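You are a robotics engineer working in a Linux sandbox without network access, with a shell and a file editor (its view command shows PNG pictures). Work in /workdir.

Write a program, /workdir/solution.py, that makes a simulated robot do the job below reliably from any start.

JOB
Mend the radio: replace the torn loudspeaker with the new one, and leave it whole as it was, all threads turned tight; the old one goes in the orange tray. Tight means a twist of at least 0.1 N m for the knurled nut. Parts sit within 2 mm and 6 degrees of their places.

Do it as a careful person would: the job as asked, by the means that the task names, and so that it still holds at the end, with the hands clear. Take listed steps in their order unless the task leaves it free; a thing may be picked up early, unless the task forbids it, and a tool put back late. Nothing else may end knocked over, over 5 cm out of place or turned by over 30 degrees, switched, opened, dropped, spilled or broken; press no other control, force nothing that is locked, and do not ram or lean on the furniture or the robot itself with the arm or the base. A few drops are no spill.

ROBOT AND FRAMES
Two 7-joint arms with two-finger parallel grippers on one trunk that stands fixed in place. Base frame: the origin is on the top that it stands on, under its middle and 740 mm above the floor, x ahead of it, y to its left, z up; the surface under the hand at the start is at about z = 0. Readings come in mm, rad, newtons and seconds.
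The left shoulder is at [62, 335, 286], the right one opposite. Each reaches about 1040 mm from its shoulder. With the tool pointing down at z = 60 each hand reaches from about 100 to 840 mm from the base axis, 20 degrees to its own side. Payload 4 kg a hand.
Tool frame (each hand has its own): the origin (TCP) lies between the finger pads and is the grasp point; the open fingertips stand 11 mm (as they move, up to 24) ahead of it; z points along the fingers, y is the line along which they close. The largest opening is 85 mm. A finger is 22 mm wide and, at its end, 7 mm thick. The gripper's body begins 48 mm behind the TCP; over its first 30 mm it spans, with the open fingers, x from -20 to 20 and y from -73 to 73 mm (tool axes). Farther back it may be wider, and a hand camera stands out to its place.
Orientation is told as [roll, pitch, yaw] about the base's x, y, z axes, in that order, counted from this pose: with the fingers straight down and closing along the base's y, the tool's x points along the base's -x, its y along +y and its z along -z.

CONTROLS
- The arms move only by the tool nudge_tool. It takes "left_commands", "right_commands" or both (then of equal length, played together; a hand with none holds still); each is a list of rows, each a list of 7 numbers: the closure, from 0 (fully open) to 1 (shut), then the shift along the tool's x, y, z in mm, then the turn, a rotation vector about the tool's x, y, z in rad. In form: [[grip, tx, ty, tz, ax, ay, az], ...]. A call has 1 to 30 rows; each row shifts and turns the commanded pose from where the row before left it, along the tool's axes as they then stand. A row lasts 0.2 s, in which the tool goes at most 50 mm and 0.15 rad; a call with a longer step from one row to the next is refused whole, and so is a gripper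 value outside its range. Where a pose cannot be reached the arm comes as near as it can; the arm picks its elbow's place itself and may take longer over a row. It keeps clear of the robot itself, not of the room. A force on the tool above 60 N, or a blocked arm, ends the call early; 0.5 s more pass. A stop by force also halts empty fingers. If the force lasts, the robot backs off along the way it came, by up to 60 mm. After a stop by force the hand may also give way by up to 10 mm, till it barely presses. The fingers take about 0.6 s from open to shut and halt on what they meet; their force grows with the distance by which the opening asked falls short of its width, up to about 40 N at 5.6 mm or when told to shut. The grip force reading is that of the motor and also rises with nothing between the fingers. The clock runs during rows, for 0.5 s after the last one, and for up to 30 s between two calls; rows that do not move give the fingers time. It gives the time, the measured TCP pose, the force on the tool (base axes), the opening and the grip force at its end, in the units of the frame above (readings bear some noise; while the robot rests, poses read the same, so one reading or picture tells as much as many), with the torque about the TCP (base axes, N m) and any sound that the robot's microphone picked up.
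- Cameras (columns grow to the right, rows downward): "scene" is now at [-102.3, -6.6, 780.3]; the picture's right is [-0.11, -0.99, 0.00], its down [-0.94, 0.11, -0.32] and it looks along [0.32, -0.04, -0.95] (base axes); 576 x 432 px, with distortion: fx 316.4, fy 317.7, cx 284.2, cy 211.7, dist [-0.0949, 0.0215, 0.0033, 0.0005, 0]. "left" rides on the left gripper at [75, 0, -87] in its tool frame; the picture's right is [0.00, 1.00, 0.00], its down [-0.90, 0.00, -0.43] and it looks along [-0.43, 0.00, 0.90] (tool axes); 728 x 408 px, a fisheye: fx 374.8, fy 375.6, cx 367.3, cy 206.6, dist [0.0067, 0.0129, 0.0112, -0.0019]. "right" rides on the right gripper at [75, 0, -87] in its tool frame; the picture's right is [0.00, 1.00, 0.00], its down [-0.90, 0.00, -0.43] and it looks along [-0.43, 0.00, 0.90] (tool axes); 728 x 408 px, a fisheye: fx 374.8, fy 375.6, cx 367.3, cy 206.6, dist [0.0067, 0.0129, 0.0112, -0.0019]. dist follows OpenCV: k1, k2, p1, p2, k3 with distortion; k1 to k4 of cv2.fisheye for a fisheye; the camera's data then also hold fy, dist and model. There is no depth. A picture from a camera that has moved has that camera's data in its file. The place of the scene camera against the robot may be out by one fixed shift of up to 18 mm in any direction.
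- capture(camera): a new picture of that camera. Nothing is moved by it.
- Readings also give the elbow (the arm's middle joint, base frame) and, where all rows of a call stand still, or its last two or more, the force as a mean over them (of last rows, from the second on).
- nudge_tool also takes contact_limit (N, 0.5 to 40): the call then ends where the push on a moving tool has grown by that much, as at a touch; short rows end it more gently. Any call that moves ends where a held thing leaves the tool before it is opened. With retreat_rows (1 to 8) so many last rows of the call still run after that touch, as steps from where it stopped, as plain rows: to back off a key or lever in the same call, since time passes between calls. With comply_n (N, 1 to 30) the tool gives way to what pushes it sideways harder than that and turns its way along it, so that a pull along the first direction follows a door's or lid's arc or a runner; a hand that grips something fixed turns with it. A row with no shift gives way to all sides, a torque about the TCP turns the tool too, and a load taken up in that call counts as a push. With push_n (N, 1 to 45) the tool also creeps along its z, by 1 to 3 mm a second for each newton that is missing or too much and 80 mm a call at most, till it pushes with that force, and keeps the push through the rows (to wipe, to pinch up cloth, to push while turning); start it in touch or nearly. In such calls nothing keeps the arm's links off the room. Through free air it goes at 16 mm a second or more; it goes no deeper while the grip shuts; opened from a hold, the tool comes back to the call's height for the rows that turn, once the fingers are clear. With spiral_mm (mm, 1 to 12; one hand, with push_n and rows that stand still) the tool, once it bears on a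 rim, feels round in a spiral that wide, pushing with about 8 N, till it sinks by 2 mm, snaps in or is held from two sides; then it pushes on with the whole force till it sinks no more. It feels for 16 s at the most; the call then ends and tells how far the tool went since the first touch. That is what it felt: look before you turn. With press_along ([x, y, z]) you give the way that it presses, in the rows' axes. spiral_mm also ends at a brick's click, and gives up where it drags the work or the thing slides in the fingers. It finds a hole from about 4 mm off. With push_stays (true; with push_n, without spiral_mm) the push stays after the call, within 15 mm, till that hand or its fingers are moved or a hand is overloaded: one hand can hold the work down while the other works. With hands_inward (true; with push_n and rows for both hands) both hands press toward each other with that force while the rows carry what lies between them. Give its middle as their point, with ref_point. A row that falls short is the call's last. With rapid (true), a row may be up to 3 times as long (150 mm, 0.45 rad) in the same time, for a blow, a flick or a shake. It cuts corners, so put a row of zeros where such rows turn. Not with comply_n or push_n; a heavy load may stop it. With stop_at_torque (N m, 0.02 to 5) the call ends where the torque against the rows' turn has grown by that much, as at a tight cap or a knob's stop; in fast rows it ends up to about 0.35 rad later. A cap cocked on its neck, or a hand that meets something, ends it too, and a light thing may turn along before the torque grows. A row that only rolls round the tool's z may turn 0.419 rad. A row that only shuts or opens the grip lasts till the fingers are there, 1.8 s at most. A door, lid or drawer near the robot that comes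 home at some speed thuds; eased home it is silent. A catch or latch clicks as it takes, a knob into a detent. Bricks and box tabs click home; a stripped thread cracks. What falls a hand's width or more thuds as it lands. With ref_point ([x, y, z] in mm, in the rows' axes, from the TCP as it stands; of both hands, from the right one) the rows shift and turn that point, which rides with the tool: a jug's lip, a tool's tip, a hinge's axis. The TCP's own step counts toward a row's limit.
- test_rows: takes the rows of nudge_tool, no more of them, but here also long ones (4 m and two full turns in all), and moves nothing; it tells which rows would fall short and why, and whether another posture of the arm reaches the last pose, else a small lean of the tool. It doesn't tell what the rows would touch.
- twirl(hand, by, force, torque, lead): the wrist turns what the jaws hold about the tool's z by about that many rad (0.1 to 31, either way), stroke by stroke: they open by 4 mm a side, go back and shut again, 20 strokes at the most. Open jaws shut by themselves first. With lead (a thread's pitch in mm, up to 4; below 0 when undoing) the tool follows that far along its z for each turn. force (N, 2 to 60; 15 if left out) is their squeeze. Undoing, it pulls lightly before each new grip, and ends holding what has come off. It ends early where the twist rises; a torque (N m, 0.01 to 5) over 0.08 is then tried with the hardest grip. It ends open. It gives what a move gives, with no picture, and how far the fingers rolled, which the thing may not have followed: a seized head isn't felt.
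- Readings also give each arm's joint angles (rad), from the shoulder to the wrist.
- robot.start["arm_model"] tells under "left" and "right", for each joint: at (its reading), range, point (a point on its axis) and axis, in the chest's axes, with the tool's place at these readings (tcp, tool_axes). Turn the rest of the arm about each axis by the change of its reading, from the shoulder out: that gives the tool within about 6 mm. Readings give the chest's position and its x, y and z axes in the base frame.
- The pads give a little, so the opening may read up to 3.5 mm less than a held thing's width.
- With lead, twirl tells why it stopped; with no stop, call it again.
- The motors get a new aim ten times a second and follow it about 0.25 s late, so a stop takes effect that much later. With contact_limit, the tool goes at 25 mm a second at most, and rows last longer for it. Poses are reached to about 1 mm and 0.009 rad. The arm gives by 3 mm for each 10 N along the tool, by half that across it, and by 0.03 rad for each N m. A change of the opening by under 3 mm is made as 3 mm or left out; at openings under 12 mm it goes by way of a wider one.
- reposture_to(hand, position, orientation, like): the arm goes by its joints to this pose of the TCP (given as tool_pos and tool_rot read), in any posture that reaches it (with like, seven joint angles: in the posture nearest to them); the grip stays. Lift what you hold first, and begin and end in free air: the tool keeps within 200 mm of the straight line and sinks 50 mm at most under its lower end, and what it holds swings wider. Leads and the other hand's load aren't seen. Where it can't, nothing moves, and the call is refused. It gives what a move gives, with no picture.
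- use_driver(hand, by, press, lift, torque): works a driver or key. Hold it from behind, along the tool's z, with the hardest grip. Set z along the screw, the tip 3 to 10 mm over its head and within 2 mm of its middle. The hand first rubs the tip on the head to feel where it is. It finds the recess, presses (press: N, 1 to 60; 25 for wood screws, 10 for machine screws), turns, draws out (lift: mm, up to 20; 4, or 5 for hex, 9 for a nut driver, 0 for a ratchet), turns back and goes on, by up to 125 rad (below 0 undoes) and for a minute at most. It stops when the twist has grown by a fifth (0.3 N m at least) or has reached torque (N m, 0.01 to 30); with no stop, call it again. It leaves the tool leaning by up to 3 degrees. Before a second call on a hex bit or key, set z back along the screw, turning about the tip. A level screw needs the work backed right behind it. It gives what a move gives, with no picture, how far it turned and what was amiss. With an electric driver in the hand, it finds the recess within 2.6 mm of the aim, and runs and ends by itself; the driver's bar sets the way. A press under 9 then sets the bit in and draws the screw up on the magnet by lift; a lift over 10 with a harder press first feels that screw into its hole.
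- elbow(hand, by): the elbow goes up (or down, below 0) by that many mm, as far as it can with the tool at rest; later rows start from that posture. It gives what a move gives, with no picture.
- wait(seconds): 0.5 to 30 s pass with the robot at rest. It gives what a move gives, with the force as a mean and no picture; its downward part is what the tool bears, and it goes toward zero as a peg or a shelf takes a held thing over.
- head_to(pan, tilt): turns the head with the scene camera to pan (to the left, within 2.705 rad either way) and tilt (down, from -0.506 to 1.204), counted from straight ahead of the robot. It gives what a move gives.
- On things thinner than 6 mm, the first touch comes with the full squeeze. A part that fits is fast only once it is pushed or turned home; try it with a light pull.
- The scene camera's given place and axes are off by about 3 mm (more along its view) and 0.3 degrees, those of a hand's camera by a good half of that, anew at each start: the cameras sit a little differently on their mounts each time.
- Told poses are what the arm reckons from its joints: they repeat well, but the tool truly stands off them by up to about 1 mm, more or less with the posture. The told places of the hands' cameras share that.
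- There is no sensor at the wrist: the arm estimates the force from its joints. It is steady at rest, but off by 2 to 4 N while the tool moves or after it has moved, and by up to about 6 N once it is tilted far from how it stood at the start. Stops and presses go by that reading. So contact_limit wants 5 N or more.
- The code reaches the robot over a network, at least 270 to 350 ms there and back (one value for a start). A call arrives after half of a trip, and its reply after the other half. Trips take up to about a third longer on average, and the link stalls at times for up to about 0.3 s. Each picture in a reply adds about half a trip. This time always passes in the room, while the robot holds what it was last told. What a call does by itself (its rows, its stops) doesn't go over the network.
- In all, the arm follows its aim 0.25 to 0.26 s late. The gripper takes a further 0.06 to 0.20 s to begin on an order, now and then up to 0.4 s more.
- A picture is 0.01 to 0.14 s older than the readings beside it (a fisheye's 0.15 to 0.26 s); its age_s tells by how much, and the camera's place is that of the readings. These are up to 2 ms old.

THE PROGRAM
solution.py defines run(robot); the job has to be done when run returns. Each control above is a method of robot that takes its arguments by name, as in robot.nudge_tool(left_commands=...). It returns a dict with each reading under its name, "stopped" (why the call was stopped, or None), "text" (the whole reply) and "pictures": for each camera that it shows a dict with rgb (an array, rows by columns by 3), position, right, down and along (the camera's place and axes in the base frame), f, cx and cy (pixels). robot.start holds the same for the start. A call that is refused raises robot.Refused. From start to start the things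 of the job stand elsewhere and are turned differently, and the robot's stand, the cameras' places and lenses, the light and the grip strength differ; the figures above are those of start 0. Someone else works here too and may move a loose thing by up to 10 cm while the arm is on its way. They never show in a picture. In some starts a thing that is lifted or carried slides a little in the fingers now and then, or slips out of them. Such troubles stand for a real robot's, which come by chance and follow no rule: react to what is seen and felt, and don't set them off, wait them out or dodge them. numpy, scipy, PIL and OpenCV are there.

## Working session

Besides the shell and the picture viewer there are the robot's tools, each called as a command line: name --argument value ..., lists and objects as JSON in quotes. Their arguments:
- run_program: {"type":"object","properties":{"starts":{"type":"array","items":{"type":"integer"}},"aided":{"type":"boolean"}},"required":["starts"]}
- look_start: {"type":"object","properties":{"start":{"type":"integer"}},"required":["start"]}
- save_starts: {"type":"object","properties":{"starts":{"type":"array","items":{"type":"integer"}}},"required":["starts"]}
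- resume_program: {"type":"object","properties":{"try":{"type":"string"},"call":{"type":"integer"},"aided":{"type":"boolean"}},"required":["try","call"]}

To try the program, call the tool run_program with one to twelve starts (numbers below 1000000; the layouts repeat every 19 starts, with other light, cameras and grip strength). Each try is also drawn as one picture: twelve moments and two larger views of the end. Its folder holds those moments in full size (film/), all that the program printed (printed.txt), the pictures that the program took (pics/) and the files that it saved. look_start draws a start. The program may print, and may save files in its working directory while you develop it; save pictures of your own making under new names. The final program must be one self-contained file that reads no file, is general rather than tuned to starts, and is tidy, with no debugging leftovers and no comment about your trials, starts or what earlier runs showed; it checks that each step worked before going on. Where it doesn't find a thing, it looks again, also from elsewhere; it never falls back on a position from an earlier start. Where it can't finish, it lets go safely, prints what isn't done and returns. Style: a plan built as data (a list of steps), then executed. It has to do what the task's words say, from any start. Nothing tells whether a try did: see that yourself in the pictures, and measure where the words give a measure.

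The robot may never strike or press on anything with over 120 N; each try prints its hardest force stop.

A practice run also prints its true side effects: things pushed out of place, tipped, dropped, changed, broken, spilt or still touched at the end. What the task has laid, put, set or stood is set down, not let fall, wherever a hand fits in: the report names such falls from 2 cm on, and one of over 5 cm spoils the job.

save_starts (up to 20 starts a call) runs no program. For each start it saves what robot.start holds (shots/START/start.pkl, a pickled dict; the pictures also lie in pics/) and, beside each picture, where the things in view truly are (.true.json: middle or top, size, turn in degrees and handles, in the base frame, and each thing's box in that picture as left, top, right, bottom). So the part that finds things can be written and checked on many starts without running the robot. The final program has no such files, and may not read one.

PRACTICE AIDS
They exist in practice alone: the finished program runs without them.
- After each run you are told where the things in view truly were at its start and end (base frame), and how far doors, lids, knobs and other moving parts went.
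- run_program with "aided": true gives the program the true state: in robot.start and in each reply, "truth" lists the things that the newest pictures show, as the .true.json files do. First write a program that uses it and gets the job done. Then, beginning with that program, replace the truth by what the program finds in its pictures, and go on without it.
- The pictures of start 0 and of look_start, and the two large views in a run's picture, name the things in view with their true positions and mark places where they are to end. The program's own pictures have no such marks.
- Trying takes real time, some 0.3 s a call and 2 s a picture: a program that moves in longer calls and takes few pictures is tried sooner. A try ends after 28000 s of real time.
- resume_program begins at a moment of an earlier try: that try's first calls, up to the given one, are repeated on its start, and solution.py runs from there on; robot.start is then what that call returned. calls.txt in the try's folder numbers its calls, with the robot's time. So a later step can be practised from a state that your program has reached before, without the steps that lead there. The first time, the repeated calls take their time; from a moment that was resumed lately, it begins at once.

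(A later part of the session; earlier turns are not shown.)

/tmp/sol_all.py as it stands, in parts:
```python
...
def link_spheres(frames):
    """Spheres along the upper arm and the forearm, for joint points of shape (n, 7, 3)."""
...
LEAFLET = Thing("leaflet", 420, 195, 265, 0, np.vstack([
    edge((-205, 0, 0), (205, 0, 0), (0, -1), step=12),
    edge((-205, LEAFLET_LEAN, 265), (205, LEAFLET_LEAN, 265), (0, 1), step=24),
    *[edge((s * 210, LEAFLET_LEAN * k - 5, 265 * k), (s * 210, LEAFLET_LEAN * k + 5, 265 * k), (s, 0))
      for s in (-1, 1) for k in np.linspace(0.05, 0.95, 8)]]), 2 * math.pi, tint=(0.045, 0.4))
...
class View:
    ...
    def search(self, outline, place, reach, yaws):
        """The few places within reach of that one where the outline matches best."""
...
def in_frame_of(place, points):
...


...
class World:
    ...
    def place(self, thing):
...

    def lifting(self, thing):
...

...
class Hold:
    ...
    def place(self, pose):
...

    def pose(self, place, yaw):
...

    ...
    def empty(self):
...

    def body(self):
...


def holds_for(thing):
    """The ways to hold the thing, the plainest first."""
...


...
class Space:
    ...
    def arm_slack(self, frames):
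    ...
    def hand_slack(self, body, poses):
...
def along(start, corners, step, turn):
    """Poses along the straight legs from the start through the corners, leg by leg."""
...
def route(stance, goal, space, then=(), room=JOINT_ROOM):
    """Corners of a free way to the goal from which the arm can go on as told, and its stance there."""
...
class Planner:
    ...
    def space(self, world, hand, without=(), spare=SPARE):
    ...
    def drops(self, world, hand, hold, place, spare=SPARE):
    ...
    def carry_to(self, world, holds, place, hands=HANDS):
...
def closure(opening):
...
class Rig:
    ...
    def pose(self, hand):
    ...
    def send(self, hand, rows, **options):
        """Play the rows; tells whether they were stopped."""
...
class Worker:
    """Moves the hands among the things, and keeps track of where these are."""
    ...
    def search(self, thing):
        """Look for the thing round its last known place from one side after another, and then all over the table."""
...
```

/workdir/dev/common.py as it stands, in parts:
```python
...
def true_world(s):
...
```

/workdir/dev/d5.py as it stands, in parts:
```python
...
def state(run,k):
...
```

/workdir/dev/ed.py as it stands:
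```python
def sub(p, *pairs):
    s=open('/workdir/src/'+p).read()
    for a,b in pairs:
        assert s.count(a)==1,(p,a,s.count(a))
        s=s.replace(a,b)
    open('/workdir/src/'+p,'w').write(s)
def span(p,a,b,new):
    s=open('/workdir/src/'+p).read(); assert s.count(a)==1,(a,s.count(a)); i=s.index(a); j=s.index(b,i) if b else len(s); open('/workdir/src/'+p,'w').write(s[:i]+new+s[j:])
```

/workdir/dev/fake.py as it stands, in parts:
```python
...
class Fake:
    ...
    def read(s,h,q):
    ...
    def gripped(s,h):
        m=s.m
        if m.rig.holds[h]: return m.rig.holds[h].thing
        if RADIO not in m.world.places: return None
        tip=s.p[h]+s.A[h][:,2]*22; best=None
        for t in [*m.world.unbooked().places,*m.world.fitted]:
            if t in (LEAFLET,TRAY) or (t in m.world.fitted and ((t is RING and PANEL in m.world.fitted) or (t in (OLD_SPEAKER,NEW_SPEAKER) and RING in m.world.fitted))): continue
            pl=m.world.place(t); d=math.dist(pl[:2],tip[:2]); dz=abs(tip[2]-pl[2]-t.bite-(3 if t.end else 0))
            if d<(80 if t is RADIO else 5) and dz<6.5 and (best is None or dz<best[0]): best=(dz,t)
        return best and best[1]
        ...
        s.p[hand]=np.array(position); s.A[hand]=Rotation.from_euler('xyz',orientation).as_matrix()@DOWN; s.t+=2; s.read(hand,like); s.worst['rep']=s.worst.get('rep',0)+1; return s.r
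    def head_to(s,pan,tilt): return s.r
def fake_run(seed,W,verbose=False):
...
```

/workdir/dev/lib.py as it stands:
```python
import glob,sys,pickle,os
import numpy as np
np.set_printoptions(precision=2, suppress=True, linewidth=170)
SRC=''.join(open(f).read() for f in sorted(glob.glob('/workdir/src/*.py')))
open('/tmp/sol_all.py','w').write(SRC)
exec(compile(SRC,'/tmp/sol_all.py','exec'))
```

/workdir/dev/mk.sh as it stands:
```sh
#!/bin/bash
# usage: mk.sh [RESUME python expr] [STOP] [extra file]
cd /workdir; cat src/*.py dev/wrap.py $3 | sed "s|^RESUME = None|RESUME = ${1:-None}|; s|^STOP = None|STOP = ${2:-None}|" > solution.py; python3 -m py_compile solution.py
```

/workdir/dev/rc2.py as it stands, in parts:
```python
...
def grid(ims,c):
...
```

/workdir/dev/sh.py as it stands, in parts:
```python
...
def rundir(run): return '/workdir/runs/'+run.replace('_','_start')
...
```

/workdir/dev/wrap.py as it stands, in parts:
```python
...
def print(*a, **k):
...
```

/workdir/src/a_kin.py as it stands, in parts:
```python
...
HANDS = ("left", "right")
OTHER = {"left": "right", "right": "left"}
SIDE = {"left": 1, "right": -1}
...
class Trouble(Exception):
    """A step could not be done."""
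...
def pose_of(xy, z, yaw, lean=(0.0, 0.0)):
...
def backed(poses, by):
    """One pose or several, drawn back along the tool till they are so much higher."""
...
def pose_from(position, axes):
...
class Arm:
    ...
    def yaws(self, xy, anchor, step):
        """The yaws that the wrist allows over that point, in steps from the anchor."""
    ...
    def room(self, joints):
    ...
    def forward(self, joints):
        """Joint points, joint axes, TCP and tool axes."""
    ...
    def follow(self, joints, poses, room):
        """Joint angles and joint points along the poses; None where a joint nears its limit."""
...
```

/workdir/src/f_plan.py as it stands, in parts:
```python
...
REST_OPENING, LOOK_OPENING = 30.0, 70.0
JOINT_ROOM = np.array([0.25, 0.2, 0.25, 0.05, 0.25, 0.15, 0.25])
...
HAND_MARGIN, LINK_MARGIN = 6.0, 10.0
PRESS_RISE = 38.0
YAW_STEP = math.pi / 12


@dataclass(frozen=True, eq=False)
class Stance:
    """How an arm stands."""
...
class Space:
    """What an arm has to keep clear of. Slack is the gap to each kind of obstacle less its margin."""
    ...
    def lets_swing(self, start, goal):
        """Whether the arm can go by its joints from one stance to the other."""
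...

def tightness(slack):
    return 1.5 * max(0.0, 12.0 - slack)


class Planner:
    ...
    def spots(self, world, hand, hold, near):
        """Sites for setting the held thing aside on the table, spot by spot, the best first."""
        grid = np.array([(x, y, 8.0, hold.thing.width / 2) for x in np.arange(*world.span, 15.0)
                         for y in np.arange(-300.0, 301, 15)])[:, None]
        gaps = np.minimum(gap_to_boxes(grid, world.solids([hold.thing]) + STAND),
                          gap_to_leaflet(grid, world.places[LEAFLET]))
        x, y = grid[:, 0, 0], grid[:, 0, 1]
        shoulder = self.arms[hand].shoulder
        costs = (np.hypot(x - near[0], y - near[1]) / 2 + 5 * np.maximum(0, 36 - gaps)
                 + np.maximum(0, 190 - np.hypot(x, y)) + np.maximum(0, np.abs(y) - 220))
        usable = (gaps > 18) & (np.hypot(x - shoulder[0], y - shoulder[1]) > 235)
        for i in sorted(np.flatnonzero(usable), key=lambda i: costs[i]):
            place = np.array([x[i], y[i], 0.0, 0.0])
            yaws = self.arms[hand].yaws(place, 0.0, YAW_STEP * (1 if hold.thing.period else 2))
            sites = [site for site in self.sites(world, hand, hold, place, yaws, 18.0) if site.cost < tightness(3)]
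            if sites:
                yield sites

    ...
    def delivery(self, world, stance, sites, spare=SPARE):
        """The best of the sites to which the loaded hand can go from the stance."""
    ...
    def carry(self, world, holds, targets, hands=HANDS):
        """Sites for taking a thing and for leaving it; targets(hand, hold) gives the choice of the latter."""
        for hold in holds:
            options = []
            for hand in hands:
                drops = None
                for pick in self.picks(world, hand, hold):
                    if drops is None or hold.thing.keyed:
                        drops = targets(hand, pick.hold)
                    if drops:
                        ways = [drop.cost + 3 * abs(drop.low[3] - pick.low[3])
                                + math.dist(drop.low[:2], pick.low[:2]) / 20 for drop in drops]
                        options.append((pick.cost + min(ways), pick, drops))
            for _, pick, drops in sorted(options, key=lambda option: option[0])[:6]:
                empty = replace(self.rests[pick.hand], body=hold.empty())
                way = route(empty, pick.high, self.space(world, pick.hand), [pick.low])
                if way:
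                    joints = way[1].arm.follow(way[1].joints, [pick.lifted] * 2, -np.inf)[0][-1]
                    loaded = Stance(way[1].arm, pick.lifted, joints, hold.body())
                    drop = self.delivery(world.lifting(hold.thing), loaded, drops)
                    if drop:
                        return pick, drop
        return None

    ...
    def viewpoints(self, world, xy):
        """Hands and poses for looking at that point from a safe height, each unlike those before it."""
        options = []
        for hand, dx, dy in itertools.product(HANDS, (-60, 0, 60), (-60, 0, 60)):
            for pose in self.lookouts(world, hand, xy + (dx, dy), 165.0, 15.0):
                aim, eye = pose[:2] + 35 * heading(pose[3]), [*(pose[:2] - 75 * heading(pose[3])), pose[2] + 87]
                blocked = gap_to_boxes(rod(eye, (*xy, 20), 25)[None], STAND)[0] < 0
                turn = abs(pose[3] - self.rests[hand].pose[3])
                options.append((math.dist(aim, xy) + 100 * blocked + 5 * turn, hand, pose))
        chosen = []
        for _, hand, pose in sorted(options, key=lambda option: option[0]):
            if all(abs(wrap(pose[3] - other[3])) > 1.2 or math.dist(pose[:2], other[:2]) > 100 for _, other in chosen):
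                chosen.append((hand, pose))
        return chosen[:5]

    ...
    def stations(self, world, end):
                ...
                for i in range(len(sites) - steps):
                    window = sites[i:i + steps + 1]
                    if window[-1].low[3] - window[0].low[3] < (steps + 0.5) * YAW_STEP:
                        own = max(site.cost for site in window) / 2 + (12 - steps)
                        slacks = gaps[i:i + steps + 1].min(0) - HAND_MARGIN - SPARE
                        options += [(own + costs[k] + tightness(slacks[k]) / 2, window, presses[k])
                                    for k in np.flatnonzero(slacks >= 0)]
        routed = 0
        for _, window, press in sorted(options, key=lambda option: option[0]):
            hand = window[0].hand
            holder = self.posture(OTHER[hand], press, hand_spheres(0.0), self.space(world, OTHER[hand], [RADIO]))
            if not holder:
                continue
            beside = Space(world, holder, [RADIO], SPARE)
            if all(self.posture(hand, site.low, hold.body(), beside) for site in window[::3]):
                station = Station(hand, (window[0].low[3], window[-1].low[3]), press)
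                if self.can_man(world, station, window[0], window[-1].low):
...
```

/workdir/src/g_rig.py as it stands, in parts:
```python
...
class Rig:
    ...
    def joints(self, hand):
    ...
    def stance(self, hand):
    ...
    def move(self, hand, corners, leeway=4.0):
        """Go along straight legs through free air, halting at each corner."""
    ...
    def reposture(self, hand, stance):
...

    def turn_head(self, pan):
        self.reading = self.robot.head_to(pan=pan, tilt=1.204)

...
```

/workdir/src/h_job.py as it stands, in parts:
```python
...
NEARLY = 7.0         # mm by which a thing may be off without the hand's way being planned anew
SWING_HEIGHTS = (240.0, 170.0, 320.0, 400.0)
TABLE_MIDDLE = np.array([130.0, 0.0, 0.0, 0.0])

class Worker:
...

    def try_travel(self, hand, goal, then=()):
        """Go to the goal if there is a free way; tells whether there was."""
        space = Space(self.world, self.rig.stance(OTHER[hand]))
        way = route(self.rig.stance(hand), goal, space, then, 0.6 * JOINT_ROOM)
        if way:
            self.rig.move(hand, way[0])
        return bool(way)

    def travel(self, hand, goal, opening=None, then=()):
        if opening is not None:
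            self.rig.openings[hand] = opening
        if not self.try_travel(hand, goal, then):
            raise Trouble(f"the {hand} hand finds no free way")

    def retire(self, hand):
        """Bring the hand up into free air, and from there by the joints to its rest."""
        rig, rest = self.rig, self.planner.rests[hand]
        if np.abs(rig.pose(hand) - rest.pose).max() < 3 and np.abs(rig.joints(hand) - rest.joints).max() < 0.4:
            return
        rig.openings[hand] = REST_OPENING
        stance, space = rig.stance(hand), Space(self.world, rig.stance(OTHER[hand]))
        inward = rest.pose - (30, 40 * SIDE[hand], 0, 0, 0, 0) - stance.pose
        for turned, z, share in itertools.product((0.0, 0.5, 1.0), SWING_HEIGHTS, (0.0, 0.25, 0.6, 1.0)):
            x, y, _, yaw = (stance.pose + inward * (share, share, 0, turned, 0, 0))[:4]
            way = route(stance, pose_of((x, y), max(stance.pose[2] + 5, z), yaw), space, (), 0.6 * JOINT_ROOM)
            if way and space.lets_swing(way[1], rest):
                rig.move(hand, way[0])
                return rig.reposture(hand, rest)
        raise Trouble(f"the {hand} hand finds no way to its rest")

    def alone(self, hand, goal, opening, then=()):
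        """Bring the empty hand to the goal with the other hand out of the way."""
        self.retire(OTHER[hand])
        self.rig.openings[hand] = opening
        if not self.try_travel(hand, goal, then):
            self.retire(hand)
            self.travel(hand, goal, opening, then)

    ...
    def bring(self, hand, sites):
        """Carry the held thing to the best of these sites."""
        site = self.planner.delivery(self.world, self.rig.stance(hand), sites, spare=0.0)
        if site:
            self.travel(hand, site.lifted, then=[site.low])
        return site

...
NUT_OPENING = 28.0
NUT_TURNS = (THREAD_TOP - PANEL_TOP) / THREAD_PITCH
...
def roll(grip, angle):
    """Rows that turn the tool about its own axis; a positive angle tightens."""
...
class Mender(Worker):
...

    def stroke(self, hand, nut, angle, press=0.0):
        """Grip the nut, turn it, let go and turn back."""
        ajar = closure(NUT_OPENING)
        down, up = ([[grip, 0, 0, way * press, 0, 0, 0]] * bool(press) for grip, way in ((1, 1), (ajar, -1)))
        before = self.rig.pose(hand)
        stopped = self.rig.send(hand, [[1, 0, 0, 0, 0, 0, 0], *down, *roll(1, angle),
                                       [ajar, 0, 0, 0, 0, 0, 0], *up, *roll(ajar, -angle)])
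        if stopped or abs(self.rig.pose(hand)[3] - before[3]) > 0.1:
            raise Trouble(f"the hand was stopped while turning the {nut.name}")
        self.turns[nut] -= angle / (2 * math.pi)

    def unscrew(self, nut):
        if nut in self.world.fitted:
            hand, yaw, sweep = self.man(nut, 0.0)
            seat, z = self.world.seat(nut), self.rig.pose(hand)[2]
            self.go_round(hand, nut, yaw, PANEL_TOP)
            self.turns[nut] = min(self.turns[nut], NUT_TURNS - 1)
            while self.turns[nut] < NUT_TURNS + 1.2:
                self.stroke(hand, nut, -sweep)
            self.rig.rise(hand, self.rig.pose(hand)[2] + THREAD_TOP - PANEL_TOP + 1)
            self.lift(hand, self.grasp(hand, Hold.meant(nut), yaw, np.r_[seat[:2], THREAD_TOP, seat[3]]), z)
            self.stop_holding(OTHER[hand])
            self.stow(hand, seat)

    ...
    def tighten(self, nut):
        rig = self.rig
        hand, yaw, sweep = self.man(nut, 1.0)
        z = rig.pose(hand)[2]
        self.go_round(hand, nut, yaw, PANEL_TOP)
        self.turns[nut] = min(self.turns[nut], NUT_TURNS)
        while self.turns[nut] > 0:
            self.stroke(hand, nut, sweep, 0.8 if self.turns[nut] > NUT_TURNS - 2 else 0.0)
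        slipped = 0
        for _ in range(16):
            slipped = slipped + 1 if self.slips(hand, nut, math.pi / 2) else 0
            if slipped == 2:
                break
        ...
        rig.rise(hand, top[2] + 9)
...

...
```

```bash
cd /workdir/dev && python3 - <<'E'
from ed import *
span('h_job.py','    def stroke(','    def unscrew(','''    def wind(self, hand, nut, sweep, goal, press=0.0):
        """Turn the nut till it is undone by that many turns, in strokes: grip, turn, let go, turn back."""
        ajar, before = closure(NUT_OPENING), self.rig.pose(hand)
        down, up = ([[grip, 0, 0, way * press, 0, 0, 0]] * bool(press) for grip, way in ((1, 1), (ajar, -1)))
        stroke = [[1, 0, 0, 0, 0, 0, 0], *down, *roll(1, sweep), [ajar, 0, 0, 0, 0, 0, 0], *up, *roll(ajar, -sweep)]
        while (count := min(math.ceil((self.turns[nut] - goal) * 2 * math.pi / sweep), 30 // len(stroke))) > 0:
            if self.rig.send(hand, stroke * count) or abs(self.rig.pose(hand)[3] - before[3]) > 0.1:
                raise Trouble(f"the hand was stopped while turning the {nut.name}")
            self.turns[nut] -= count * sweep / (2 * math.pi)

''')
sub('h_job.py',('''            while self.turns[nut] < NUT_TURNS + 1.2:
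                self.stroke(hand, nut, -sweep)
''','''            self.wind(hand, nut, -sweep, NUT_TURNS + 1.2)
'''),('''        while self.turns[nut] > 0:
            self.stroke(hand, nut, sweep, 0.8 if self.turns[nut] > NUT_TURNS - 2 else 0.0)
''','''        self.wind(hand, nut, sweep, NUT_TURNS - 2, press=0.8)
        self.wind(hand, nut, sweep, 0.0)
'''))
E
(python3 fake.py 0 1 2 3 4 5 6 7 8 9 > /tmp/f1.txt 2>&1 &) ; python3 fake.py 10 11 12 13 14 15 16 17 18 > /tmp/f2.txt 2>&1; sleep 20; cat /tmp/f1.txt /tmp/f2.txt
```

```text
0 ok  sim 881 calls 267 pics 32 cpu 15 {'room': 0.14, 'rep': 23.0}
1 ok  sim 912 calls 283 pics 36 cpu 16 {'room': 0.11, 'rep': 23.0}
2 ok  sim 903 calls 281 pics 36 cpu 13 {'room': 0.18, 'rep': 21.0}
3 ok  sim 904 calls 281 pics 36 cpu 12 {'room': 0.06, 'rep': 21.0}
4 ok  sim 884 calls 281 pics 36 cpu 12 {'room': 0.07, 'rep': 21.0}
5 ok  sim 909 calls 283 pics 36 cpu 14 {'room': 0.08, 'rep': 22.0}
6 ok  sim 906 calls 285 pics 36 cpu 11 {'room': 0.09, 'rep': 25.0}
7 ok  sim 910 calls 282 pics 36 cpu 11 {'room': 0.17, 'rep': 22.0}
8 ok  sim 869 calls 266 pics 32 cpu 9 {'room': 0.09, 'rep': 22.0}
9 ok  sim 891 calls 283 pics 36 cpu 13 {'room': 0.08, 'rep': 23.0}
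While trying to set the tuning nut on its shaft: the fingers missed the tuning nut.
While trying to set the tuning nut on its shaft: the fingers missed the tuning nut.
While trying to set the tuning nut on its shaft: the fingers missed the tuning nut.
While trying to set the tuning nut on its shaft: the fingers missed the tuning nut.
10 FAIL set the tuning nut on its shaft sim 781 calls 232 pics 32 cpu 38 {'room': 0.06, 'rep': 21.0}
11 ok  sim 936 calls 292 pics 37 cpu 12 {'room': 0.09, 'rep': 23.0}
While trying to set the volume nut on its shaft: the fingers missed the volume nut.
While trying to set the volume nut on its shaft: the fingers missed the volume nut.
While trying to set the volume nut on its shaft: the fingers missed the volume nut.
While trying to set the volume nut on its shaft: the fingers missed the volume nut.
12 FAIL set the volume nut on its shaft sim 623 calls 189 pics 29 cpu 41 {'room': 0.07, 'rep': 19.0}
13 ok  sim 857 calls 264 pics 32 cpu 9 {'room': 0.1, 'rep': 20.0}
While trying to set the volume nut on its shaft: the fingers missed the volume nut.
While trying to set the volume nut on its shaft: the fingers missed the volume nut.
While trying to set the volume nut on its shaft: the fingers missed the volume nut.
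While trying to set the volume nut on its shaft: the fingers missed the volume nut.
14 FAIL set the volume nut on its shaft sim 597 calls 181 pics 28 cpu 32 {'room': 0.08, 'rep': 19.0}
15 ok  sim 895 calls 280 pics 36 cpu 11 {'room': 0.05, 'rep': 19.0}
16 ok  sim 879 calls 281 pics 36 cpu 15 {'room': 0.1, 'rep': 21.0}
17 ok  sim 898 calls 283 pics 36 cpu 10 {'room': 0.1, 'rep': 23.0}
18 ok  sim 897 calls 281 pics 36 cpu 14 {'room': 0.08, 'rep': 21.0}
```

```bash
cd /workdir/dev && sed -i 's/if d<(80 if t is RADIO else 5)/if d<(80 if t.length>100 else 8)/' fake.py && cat > d8.py <<'E'
from fake import *
np.set_printoptions(precision=1,suppress=True,linewidth=170)
_f=Worker.fetch_for
def fetch_for(s,thing,target,hands=HANDS):
    P,w=s.planner,s.world; h=holds_for(thing)
    if not P.carry_to(w,h,target(),hands):
        print(thing.name,{t.name[-9:]:p[:2].round(0) for t,p in w.places.items()},w.span)
        for hand in HANDS:
            picks=P.picks(w,hand,h[0]); drops=P.drops(w.lifting(thing),hand,h[0],target())
            ok=[p for p in picks if route(replace(P.rests[hand],body=h[0].empty()),p.high,P.space(w,hand),[p.low])]
            print(hand,'picks',len(picks),'routed',len(ok),'drops',len(drops))
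            sp=P.space(w,hand,(thing,)); lows=np.array([h[0].pose(w.place(thing),y) for y in P.yaws(w,hand,thing,w.place(thing))]); sl=np.minimum(sp.hand_slack(h[0].body(),lows),sp.hand_slack(h[0].body(),backed(lows,40))); print(sl[sl.min(1).argmax()])
        sys.exit()
    return _f(s,thing,target,hands)
Worker.fetch_for=fetch_for
s=int(sys.argv[1]); fake_run(s,true_world(s))
E
python3 d8.py 10 & python3 d8.py 12; wait; python3 d8.py 14
```

```text
volume nut {'ange tray': array([157., -84.]), 'leaflet': array([300., -45.]), 'radio': array([215.,  59.]), 'lume knob': array([145.,  75.]), 'ning knob': array([265., -75.]), 'olume nut': array([325., 255.]), 'uning nut': array([ 55., 195.]), 'udspeaker': array([157., -84.])} (np.float64(-50.00204803395965), np.float64(360.4370833324788))
left picks 13 routed 13 drops 19
[305.6 474.6  19.   84.3  69.2 121.8]
right picks 16 routed 0 drops 21
[320.   12.7  18.7  76.4  98.2 142.3]
tuning nut {'ange tray': array([ 130., -140.]), 'leaflet': array([278.,  53.]), 'radio': array([198.,  23.]), 'lume knob': array([250., 150.]), 'ning knob': array([250., 210.]), 'uning nut': array([ 310., -255.]), 'udspeaker': array([ 130., -140.])} (np.float64(-50.33100153471966), np.float64(338.35707359784953))
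left picks 17 routed 0 drops 21
[293.5  19.1  24.1  84.3  94.1 106.4]
right picks 14 routed 14 drops 19
[293.5 475.1  24.1  84.3  94.1 106.4]
volume nut {'ange tray': array([131., -97.]), 'leaflet': array([282.,  -6.]), 'radio': array([221.,   1.]), 'lume knob': array([ 205., -180.]), 'ning knob': array([160.,  -0.]), 'olume nut': array([310., 255.]), 'uning nut': array([ -5., 195.]), 'udspeaker': array([131., -97.])} (np.float64(-49.791344068988536), np.float64(342.42795229762385))
left picks 9 routed 9 drops 20
[306.  475.1  21.6  66.  134.2 128.9]
right picks 11 routed 0 drops 20
[290.1  18.9  20.4 110.  106.3 128.9]
```

```bash
cd /workdir/dev && python3 - <<'E'
s=open('d8.py').read()
s=s.replace("        sys.exit()","""        hand='left' if w.place(thing)[1]>0 else 'right'; picks=sorted(P.picks(w,hand,h[0]),key=lambda p:p.cost); drops=P.drops(w.lifting(thing),hand,h[0],target()); sp=P.space(w.lifting(thing),hand)
        for p in picks[:8]:
            way=route(replace(P.rests[hand],body=h[0].empty()),p.high,P.space(w,hand),[p.low]); st=replace(way[1],body=h[0].body())
            d=sorted(drops,key=lambda site: site.cost + 3 * abs(site.low[3] - st.pose[3]))[0]
            path=np.vstack(along(st.pose,[d.lifted,d.low],40,0.2)); f=st.arm.follow(st.joints,path,-9)
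            print(p.low[3].round(2),round(p.cost),st.joints,d.low[3].round(2),'hand',sp.hand_slack(st.body,path).min(0),'arm',sp.arm_slack(f[1]).min(0),'room',st.arm.room(f[0]).min(0),[bool(route(st,x.lifted,sp,[x.low])) for x in drops].count(True))
        sys.exit()""")
open('d8.py','w').write(s)
E
python3 d8.py 10 | tail -8 & python3 d8.py 12 | tail -8; wait
```

```text
4.71 1 [ 0.3  0.4  0.   2.4 -0.   0.3 -1.8] 3.92 hand [162.2 362.2  -9.   92.1 -15.9 108.7] arm [212.6 343.6 107.9  34.9] room [2.3 1.8 2.8 0.1 2.9 1.6 1.2] 19
4.45 1 [ 0.3  0.4 -0.   2.4  0.   0.3 -1.6] 3.92 hand [162.2 362.2 -10.3  96.3 -15.9 108.7] arm [212.6 343.6 107.9  34.9] room [2.2 1.8 2.9 0.1 2.9 1.6 1.2] 19
4.19 1 [ 0.3  0.4 -0.   2.4  0.   0.3 -1.3] 3.92 hand [162.2 362.2  -8.5 103.7 -15.9 108.7] arm [212.6 343.6 107.9  34.9] room [2.2 1.8 3.  0.1 3.  1.6 1.3] 19
1.05 2 [ 0.2  0.4 -0.1  2.4  0.2  0.4  1.6] 1.04 hand [132.2 330.  -10.1 132.  -15.9  79.1] arm [212.6 343.6 107.9  34.8] room [2.2 1.8 2.9 0.1 2.9 1.6 1.5] 19
4.97 4 [ 0.3  0.4  0.   2.4 -0.   0.3 -2.1] 3.92 hand [162.2 362.2  -3.7  87.2 -15.9 108.7] arm [212.6 343.6 105.5  34.9] room [2.3 1.8 2.8 0.1 2.8 1.6 1. ] 19
3.93 5 [ 0.2  0.4 -0.   2.4  0.   0.3 -1.1] 3.92 hand [162.2 362.2 -11.4 109.4 -15.9 108.7] arm [212.6 343.6 107.9  34.9] room [2.1 1.8 3.  0.1 3.  1.6 1.4] 19
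0.79 5 [ 0.1  0.4 -0.2  2.4  0.2  0.4  1.9] 0.78 hand [122.2 335.1 -11.4 137.5 -15.9  71.9] arm [212.5 343.6 107.9  34.8] room [2.3 1.8 2.9 0.1 2.9 1.6 1.3] 19
3.67 14 [ 0.2  0.4 -0.   2.4  0.   0.3 -0.8] 3.66 hand [161.  362.2 -12.4 103.8 -15.9 109. ] arm [212.6 343.6 107.9  34.9] room [2.2 1.8 3.  0.1 3.  1.6 1.6] 19
-4.71 3 [ 0.3  0.4 -0.   2.4  0.   0.3 -1.9] -3.69 hand [114.9 293.  -29.1 101.7 -15.9  62.3] arm [168.9 273.9  94.7  34.8] room [2.1 1.7 2.8 0.1 2.8 1.5 1.1] 19
-4.45 3 [ 0.3  0.4 -0.   2.4  0.   0.3 -1.6] -3.69 hand [114.9 293.  -26.2 106.4 -15.9  62.3] arm [168.9 273.9  94.7  34.8] room [2.1 1.7 2.8 0.1 2.9 1.5 1.2] 19
-4.19 3 [ 0.3  0.4 -0.   2.4  0.   0.3 -1.4] -3.69 hand [114.9 293.  -22.7 106.  -15.9  62.3] arm [168.8 273.9  94.7  34.8] room [2.  1.7 2.9 0.1 2.9 1.5 1.3] 19
-3.93 3 [ 0.3  0.4 -0.   2.4  0.1  0.3 -1.1] -3.69 hand [114.9 293.  -20.2 101.3 -15.9  62.3] arm [168.8 273.9  94.7  34.9] room [2.  1.7 3.  0.1 3.  1.5 1.3] 19
-0.79 3 [ 0.2  0.4 -0.1  2.4  0.2  0.3  1.9] -0.81 hand [ 89.9 251.4 -22.2 129.8 -15.9  45.6] arm [168.9 274.   94.7  34.7] room [2.  1.7 2.9 0.1 2.9 1.5 1.3] 19
-3.67 8 [ 0.2  0.4 -0.1  2.4  0.1  0.3 -0.9] -3.69 hand [114.9 293.  -22.2  94.3 -15.9  62.3] arm [168.8 273.9  94.7  34.9] room [1.9 1.7 3.  0.1 3.  1.5 1.4] 19
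-0.53 8 [ 0.2  0.4 -0.2  2.4  0.2  0.3  2.1] -0.55 hand [ 77.2 252.5 -22.2 132.5 -15.9  37.1] arm [168.9 273.9  94.7  34.7] room [2.  1.7 2.9 0.1 2.9 1.5 1.1] 19
-4.98 9 [ 0.3  0.4 -0.   2.4  0.   0.3 -2.1] -3.69 hand [114.9 293.  -18.4  95.9 -15.9  62.3] arm [168.9 273.8  93.3  34.8] room [2.2 1.7 2.7 0.1 2.7 1.5 0.9] 19
```

```bash
cd /workdir/dev && python3 - <<'E'
from ed import *
sub('f_plan.py',('''                drops = None
                for pick''','''                drops, own = None, []
                for pick'''),
('''                        options.append((pick.cost + min(ways), pick, drops))
            for _, pick, drops in sorted(options, key=lambda option: option[0])[:6]:
''','''                        own.append((pick.cost + min(ways), pick, drops))
                options += sorted(own, key=first)[:5]
            for _, pick, drops in sorted(options, key=first):
'''),
("for _, hand, pose in sorted(options, key=lambda option: option[0]):","for _, hand, pose in sorted(options, key=first):"),
("for _, window, press in sorted(options, key=lambda option: option[0]):","for _, window, press in sorted(options, key=first):"),
('''def tightness(slack):''','''def first(option):
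    return option[0]


def tightness(slack):'''),
('''        costs = (np.hypot(x - near[0], y - near[1]) / 2 + 5 * np.maximum(0, 36 - gaps)
                 + np.maximum(0, 190 - np.hypot(x, y)) + np.maximum(0, np.abs(y) - 220))
''','''        behind = in_frame_of(world.places[LEAFLET], grid[:, 0])[:, 1]
        drawbacks = [5 * (36 - gaps), 190 - np.hypot(x, y), np.abs(y) - 220, 2 * (behind + 30)]
        costs = np.hypot(x - near[0], y - near[1]) / 2 + np.maximum(0, drawbacks).sum(0)
'''))
E
(python3 fake.py 0 1 2 3 4 5 6 7 8 9 > /tmp/f1.txt 2>&1 &) ; python3 fake.py 10 11 12 13 14 15 16 17 18 > /tmp/f2.txt 2>&1; sleep 15; cat /tmp/f1.txt /tmp/f2.txt
```

```text
0 ok  sim 881 calls 267 pics 32 cpu 13 {'room': 0.14, 'rep': 23.0}
1 ok  sim 912 calls 283 pics 36 cpu 14 {'room': 0.11, 'rep': 23.0}
2 ok  sim 903 calls 281 pics 36 cpu 11 {'room': 0.18, 'rep': 21.0}
While trying to set the tuning nut on its shaft: the left hand finds no way to its rest.
While trying to set the tuning nut on its shaft: the left hand finds no way to its rest.
While trying to set the tuning nut on its shaft: the left hand finds no way to its rest.
While trying to set the tuning nut on its shaft: the left hand finds no way to its rest.
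3 FAIL set the tuning nut on its shaft sim 673 calls 206 pics 27 cpu 32 {'room': 0.06, 'rep': 18.0}
4 ok  sim 894 calls 283 pics 36 cpu 10 {'room': 0.09, 'rep': 23.0}
5 ok  sim 905 calls 282 pics 36 cpu 11 {'room': 0.17, 'rep': 22.0}
6 ok  sim 906 calls 285 pics 36 cpu 12 {'room': 0.09, 'rep': 25.0}
7 ok  sim 910 calls 282 pics 36 cpu 11 {'room': 0.17, 'rep': 22.0}
10 ok  sim 929 calls 287 pics 37 cpu 13 {'room': 0.08, 'rep': 19.0}
11 ok  sim 931 calls 291 pics 37 cpu 11 {'room': 0.08, 'rep': 23.0}
12 ok  sim 936 calls 291 pics 37 cpu 11 {'room': 0.07, 'rep': 22.0}
13 ok  sim 856 calls 265 pics 32 cpu 9 {'room': 0.08, 'rep': 21.0}
14 ok  sim 910 calls 283 pics 36 cpu 10 {'room': 0.11, 'rep': 23.0}
15 ok  sim 897 calls 279 pics 36 cpu 11 {'room': 0.08, 'rep': 19.0}
16 ok  sim 879 calls 281 pics 36 cpu 15 {'room': 0.1, 'rep': 21.0}
17 ok  sim 898 calls 283 pics 36 cpu 10 {'room': 0.1, 'rep': 23.0}
18 ok  sim 897 calls 281 pics 36 cpu 13 {'room': 0.08, 'rep': 21.0}
```

```bash
cd /workdir/dev && cat d2.py; python3 d2.py 3 2>&1 | tail -30 | cut -c1-220
```

```text
from fake import *
import fake, lib
g=lib.__dict__
orig=Worker.retire
def retire(s,hand):
    try: orig(s,hand)
    except Trouble:
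        st=s.rig.stance(hand); o=s.rig.stance(OTHER[hand]); print(hand,st.pose,st.joints,'other',o.pose,o.joints)
        space=Space(s.world,o); print(space.hand_slack(st.body,[st.pose]),space.arm_slack(st.arm.forward(st.joints)[0][None]))
        rest=s.planner.rests[hand]
        for turned,share in itertools.product((0,1),(0,0.5)):
            x, y, _, yaw = (st.pose + (rest.pose - st.pose) * (share, share, 0, turned, 0, 0))[:4]
            goal=pose_of((x,y),240,yaw); way=route(st,goal,space,(),0.6*JOINT_ROOM)
            print(turned,share,goal,way and way[1].joints)
            if way:
                points, _, tcps, axes = zip(*map(st.arm.forward, np.linspace(way[1].joints, rest.joints, 20)))
                slack = np.c_[space.hand_slack(st.body, list(map(pose_from, tcps, axes))), space.arm_slack(np.array(points))]; print('    ',slack.min(0))
            else:
                legs=np.vstack(along(st.pose,[at_height(st.pose,200),goal],40,0.2)); f=st.arm.follow(st.joints,legs,-9)
                print('  no:',space.hand_slack(st.body,legs).min(0),f and (f[0].min(0),f[0].max(0),space.arm_slack(f[1]).min(0)))
        sys.exit()
Worker.retire=retire
s=int(sys.argv[1]); print(fake_run(s,true_world(s),False))
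left [220.95 141.7   96.88   3.93  -0.    -0.  ] [ 0.03  0.53 -1.11  2.4   0.83  0.66 -2.58] other [ 360.   -320.    420.     -2.62   -0.     -0.  ] [ 0.01 -0.03 -0.02  1.53 -0.    1.64  0.49]
[[181.49 375.29  52.85 171.49   8.   116.15]] [[231.67 356.58 192.18  37.64]]
0 0 [220.95 141.7  240.     3.93   0.     0.  ] None
  no: [188.32 366.86  70.37 171.49  41.25 116.15] (array([-0.61,  0.36, -1.79,  2.12,  0.39,  0.77, -2.43]), array([-0.12,  0.47, -1.28,  2.35,  0.67,  1.13, -2.15]), array([238.63, 350.81, 209.7 , -48.86]))
0 0.5 [290.47 230.85 240.     3.93   0.     0.  ] None
  no: [188.32 366.86  64.65 101.97  41.25 111.42] (array([-0.92,  0.38, -1.84,  2.12,  0.45,  0.77, -2.43]), array([-0.12,  0.54, -1.28,  2.35,  0.67,  1.24, -1.95]), array([ 238.63,  350.81,  209.7 , -134.15]))
1 0 [220.95 141.7  240.     2.62   0.     0.  ] None
  no: [188.32 335.33  70.37 153.24  41.25 116.15] (array([-0.45,  0.38, -1.96,  2.13,  0.45,  0.77, -2.43]), array([-0.12,  0.74, -1.28,  2.35,  0.69,  1.4 , -1.36]), array([238.63, 350.81, 209.7 , -64.48]))
1 0.5 [290.47 230.85 240.     2.62   0.     0.  ] None
  no: [188.32 366.86  63.74  94.02  41.25 114.15] (array([-0.66,  0.38, -2.05,  2.12,  0.45,  0.77, -2.43]), array([-0.12,  0.92, -1.28,  2.35,  0.78,  1.57, -1.1 ]), array([ 238.63,  350.81,  209.7 , -171.6 ]))
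```

```bash
cd /workdir/dev && for s in 0 7 15; do grep -E "^[0-9]+ t" ../runs/027_start$s/log.txt | python3 -c "
import sys,re,numpy as np
o=[]
for l in sys.stdin:
    a=l.split(); q=np.array(re.search(r' q\[([^\]]*)\]',l).group(1).split(),float); o.append((int(a[0]),a[3],q))
for h in 'lr':
    r=[(n,q) for n,hh,q in o if hh==h]; print(h,' '.join(f'{n}:{q[2]:.1f}' for n,q in r[::7]),' max',max(abs(q[2]) for n,q in r))
"; done; sed -i 's/^        sys.exit()/        sys.exit()/' d2.py; cat > d9.py <<'E'
from fake import *
_n=Fake.nudge_tool
def n(s,**k):
    r=_n(s,**k); h='left' if k.get('left_commands') else 'right'
    if 160<s.calls<207: print(s.calls,h[0],np.round(s.p[h]),np.round(r[h+'_joint angles'],2))
    return r
Fake.nudge_tool=n
fake_run(3,true_world(3))
E
python3 d9.py | grep " l " | awk 'NR<16 || NR%5==0'
```

```text
l 1:-0.4 19:-1.5 41:-0.5 50:-0.4 70:-0.4 77:-0.4 84:-0.4 91:-0.4 98:-0.4 108:-0.0 152:-0.2 166:-0.4 174:-0.4 182:-0.3 190:-0.1 213:-0.6 222:-0.5 230:-0.5 239:-0.5 266:-0.5 273:-0.3 280:-0.3 287:-0.3 294:-0.7 301:-0.2 308:-0.1 332:-0.3 383:-0.4 391:-0.4  max 1.5
r 2:-0.4 23:-0.6 37:-0.4 57:-0.4 66:-0.3 118:-0.3 125:-0.3 132:-0.3 139:-0.3 146:-0.3 156:-0.1 194:-0.3 202:-0.4 251:-0.6 259:-0.9 313:0.1 324:-0.6 335:-1.1 342:-1.1 349:-1.1 356:-1.1 363:-0.4 370:-1.2 396:-0.3 404:-0.3  max 1.4
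l 1:-1.0 18:-0.5 27:-0.7 47:-0.4 67:-0.2 76:-0.3 128:-0.4 135:-0.4 142:-0.4 149:-0.4 156:-0.4 166:-0.4 185:-0.3 192:0.2 213:-0.5 221:-0.2 229:-0.5 320:-0.0 331:-0.8 342:-0.3 349:-0.3 356:-0.3 363:-0.2 370:-0.6 377:-0.2 388:-0.5 396:-0.5 405:-0.5 413:-0.1 421:-0.2  max 1.4
r 2:-0.8 35:-0.8 51:-0.7 60:-0.4 80:-0.3 87:-0.3 94:-0.3 101:-0.2 108:-0.3 118:-0.3 162:-0.2 176:-0.3 195:-0.3 203:-0.5 239:-0.4 248:-0.4 256:-0.1 265:-0.5 273:-1.4 284:-1.2 291:-1.2 298:-1.2 305:-0.5 312:-0.4 322:-1.7 384:0.2  max 1.7
l 1:-0.6 29:-1.3 51:-0.5 60:-0.1 80:-0.7 87:-1.0 94:-1.0 101:-1.0 108:-1.0 118:-0.5 164:-0.1 178:-0.4 186:-0.4 194:-0.4 202:-0.1 225:-0.5 234:-0.4 242:-0.4 251:0.2 262:-0.6 269:-0.1 276:-0.1 283:-0.1 290:-0.6 297:0.1 304:0.1  max 1.3
r 2:0.0 15:-0.7 31:-0.1 43:-0.3 63:-0.1 75:-0.2 124:-0.0 135:-0.0 142:-0.0 149:-0.0 156:-0.0 163:-0.0 203:-0.5 212:-0.4 260:-0.3 316:-0.5  max 1.3
165 l [  71. -180.   66.] [ 1.29  0.8  -0.43  1.59  0.41  0.85 -2.14]
166 l [  70. -180.   26.] [ 1.31  0.86 -0.39  1.61  0.44  0.76 -2.17]
167 l [  70. -180.   26.] [ 1.31  0.86 -0.39  1.61  0.44  0.76 -2.17]
168 l [  70. -180.   66.] [ 1.29  0.8  -0.43  1.59  0.41  0.85 -2.14]
169 l [221. 142.  97.] [ 0.42  0.33 -0.54  2.41  0.37  0.47 -1.53]
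170 l [221. 141.  97.] [ 0.42  0.33 -0.54  2.41  0.37  0.47 -1.53]
171 l [221. 141.  87.] [ 0.46  0.36 -0.5   2.43  0.41  0.43 -1.57]
172 l [221. 141.  68.] [ 0.54  0.41 -0.41  2.45  0.49  0.35 -1.64]
173 l [221. 141.  68.] [ 0.54  0.41 -0.41  2.45  0.49  0.35 -1.64]
174 l [221. 141.  97.] [ 0.41  0.33 -0.55  2.41  0.38  0.48 -1.54]
175 l [221. 141.  97.] [ 0.53  0.31 -0.4   2.41  0.27  0.46 -1.94]
179 l [221. 142.  62.] [ 0.64  0.42 -0.28  2.46  0.39  0.3  -2.05]
180 l [221. 142.  62.] [ 0.64  0.42 -0.28  2.46  0.39  0.3  -2.05]
181 l [221. 142.  62.] [ 0.62  0.42 -0.31  2.46  0.43  0.3  -2.1 ]
182 l [221. 142.  62.] [ 0.59  0.43 -0.34  2.46  0.47  0.31 -2.14]
187 l [221. 142.  62.] [ 0.37  0.49 -0.64  2.45  0.8   0.4  -2.49]
192 l [221. 142.  62.] [ 0.06  0.75 -1.16  2.44  1.17  0.74 -1.76]
197 l [221. 142.  62.] [ 0.05  0.76 -1.18  2.44  1.18  0.76 -1.77]
202 l [221. 142.  77.] [ 0.11  0.57 -1.02  2.43  0.94  0.6  -2.68]
```

```bash
cd /workdir/dev && python3 - <<'E'
from ed import *
span('h_job.py','    def try_travel(','    def alone(','''    def try_travel(self, hand, goal, then=()):
        """Go to the goal if there is a free way, with the elbow lifted if need be; tells whether there was."""
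        space = Space(self.world, self.rig.stance(OTHER[hand]))
        way = route(self.rig.stance(hand), goal, space, then, 0.6 * JOINT_ROOM)
        if not way and self.rig.lift_elbow(hand):
            way = route(self.rig.stance(hand), goal, space, then, 0.6 * JOINT_ROOM)
        if way:
            self.rig.move(hand, way[0])
        return bool(way)

    def travel(self, hand, goal, opening=None, then=()):
        if opening is not None:
            self.rig.openings[hand] = opening
        if not self.try_travel(hand, goal, then):
            raise Trouble(f"the {hand} hand finds no free way")

    def retire(self, hand):
        """Bring the hand up into free air, and from there by the joints to its rest."""
        rig, rest = self.rig, self.planner.rests[hand]
        if np.abs(rig.pose(hand) - rest.pose).max() < 3 and np.abs(rig.joints(hand) - rest.joints).max() < 0.4:
            return
        rig.openings[hand] = REST_OPENING
        space = Space(self.world, rig.stance(OTHER[hand]))
        way = way_to_swing(rig.stance(hand), rest, space)
        if not way and rig.lift_elbow(hand):
            way = way_to_swing(rig.stance(hand), rest, space)
        if not way:
            raise Trouble(f"the {hand} hand finds no way to its rest")
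        rig.move(hand, way)
        rig.reposture(hand, rest)

''')
sub('h_job.py',("SWING_HEIGHTS = (240.0, 170.0, 320.0, 400.0)\n",""),
('''        site = self.planner.delivery(self.world, self.rig.stance(hand), sites, spare=0.0)
''','''        site = self.planner.delivery(self.world, self.rig.stance(hand), sites, spare=0.0)
        if not site and self.rig.lift_elbow(hand):
            site = self.planner.delivery(self.world, self.rig.stance(hand), sites, spare=0.0)
'''))
sub('f_plan.py',('''@dataclass(frozen=True, eq=False)
class Site:''','''def way_to_swing(stance, rest, space):
    """Corners of a way up to where the arm can go on by its joints to its rest."""
    inward = rest.pose - (30, 40 * SIDE[stance.arm.hand], 0, 0, 0, 0) - stance.pose
    for turned, z, share in itertools.product((0.0, 0.5, 1.0), SWING_HEIGHTS, (0.0, 0.25, 0.6, 1.0)):
        x, y, _, yaw = (stance.pose + inward * (share, share, 0, turned, 0, 0))[:4]
        way = route(stance, pose_of((x, y), max(stance.pose[2] + 5, z), yaw), space, (), 0.6 * JOINT_ROOM)
        if way and space.lets_swing(way[1], rest):
            return way[0]
    return None


@dataclass(frozen=True, eq=False)
class Site:'''),("PRESS_RISE = 38.0\n","PRESS_RISE = 38.0\nSWING_HEIGHTS = (240.0, 170.0, 320.0, 400.0)\n"))
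sub('g_rig.py',('''    def turn_head(''','''    def lift_elbow(self, hand):
        """Bring back up an elbow that has swung out to a side; tells whether it had."""
        swung = abs(self.joints(hand)[2]) > 0.5
        if swung:
            self.reading = self.robot.elbow(hand=hand, by=150)
        return swung

    def turn_head('''))
s=open('fake.py').read()
s=s.replace("    def head_to(","""    def elbow(s,hand,by):
        q=np.array(s.r[hand+'_joint angles']); pose=pose_from(s.p[hand],s.A[hand]); s.t+=2; s.worst['elb']=s.worst.get('elb',0)+1
        for _ in range(60):
            q2=q.copy(); q2[2]*=0.9; f=s.arms[hand].follow(q2,[pose,pose],0.02)
            if not f: break
            q=f[0][-1]
        s.read(hand,q); return s.r
    def head_to(""")
open('fake.py','w').write(s)
E
python3 fake.py 3 & cat > el.py <<'E'
from d5 import *
import re
for run in sys.argv[1:]:
    W,P,st=state(run,1); w={h:[] for h in HANDS}
    for l in open(rundir(run)+'/log.txt'):
        m=re.search(r' q\[([^\]]*)\]',l)
        if m:
            h='left' if l.split()[3]=='l' else 'right'; q=np.array(m.group(1).split(),float); s=link_spheres(P.arms[h].forward(q)[0][None])[0]; w[h].append((round(float((np.abs(s[:,1])+s[:,3]).max())),int(l.split()[0])))
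    print(run,{h:sorted(v)[-3:] for h,v in w.items()})
E
python3 el.py 027_0 027_7 027_15; wait
```

```text
027_0 {'left': [(387, 376), (387, 393), (390, 243)], 'right': [(388, 378), (389, 407), (403, 377)]}
027_7 {'left': [(387, 422), (444, 3), (466, 1)], 'right': [(401, 2), (405, 5), (418, 322)]}
027_15 {'left': [(387, 311), (421, 120), (437, 1)], 'right': [(388, 319), (399, 21), (416, 37)]}
3 ok  sim 897 calls 281 pics 36 cpu 17 {'room': 0.06, 'rep': 21.0, 'elb': 1.0}
```

```bash
cd /workdir && dev/mk.sh && df -h /workdir | tail -1 && du -sh runs
```

```text
/dev/vda        252G  2.3G   79G   3% /
563M	runs
```

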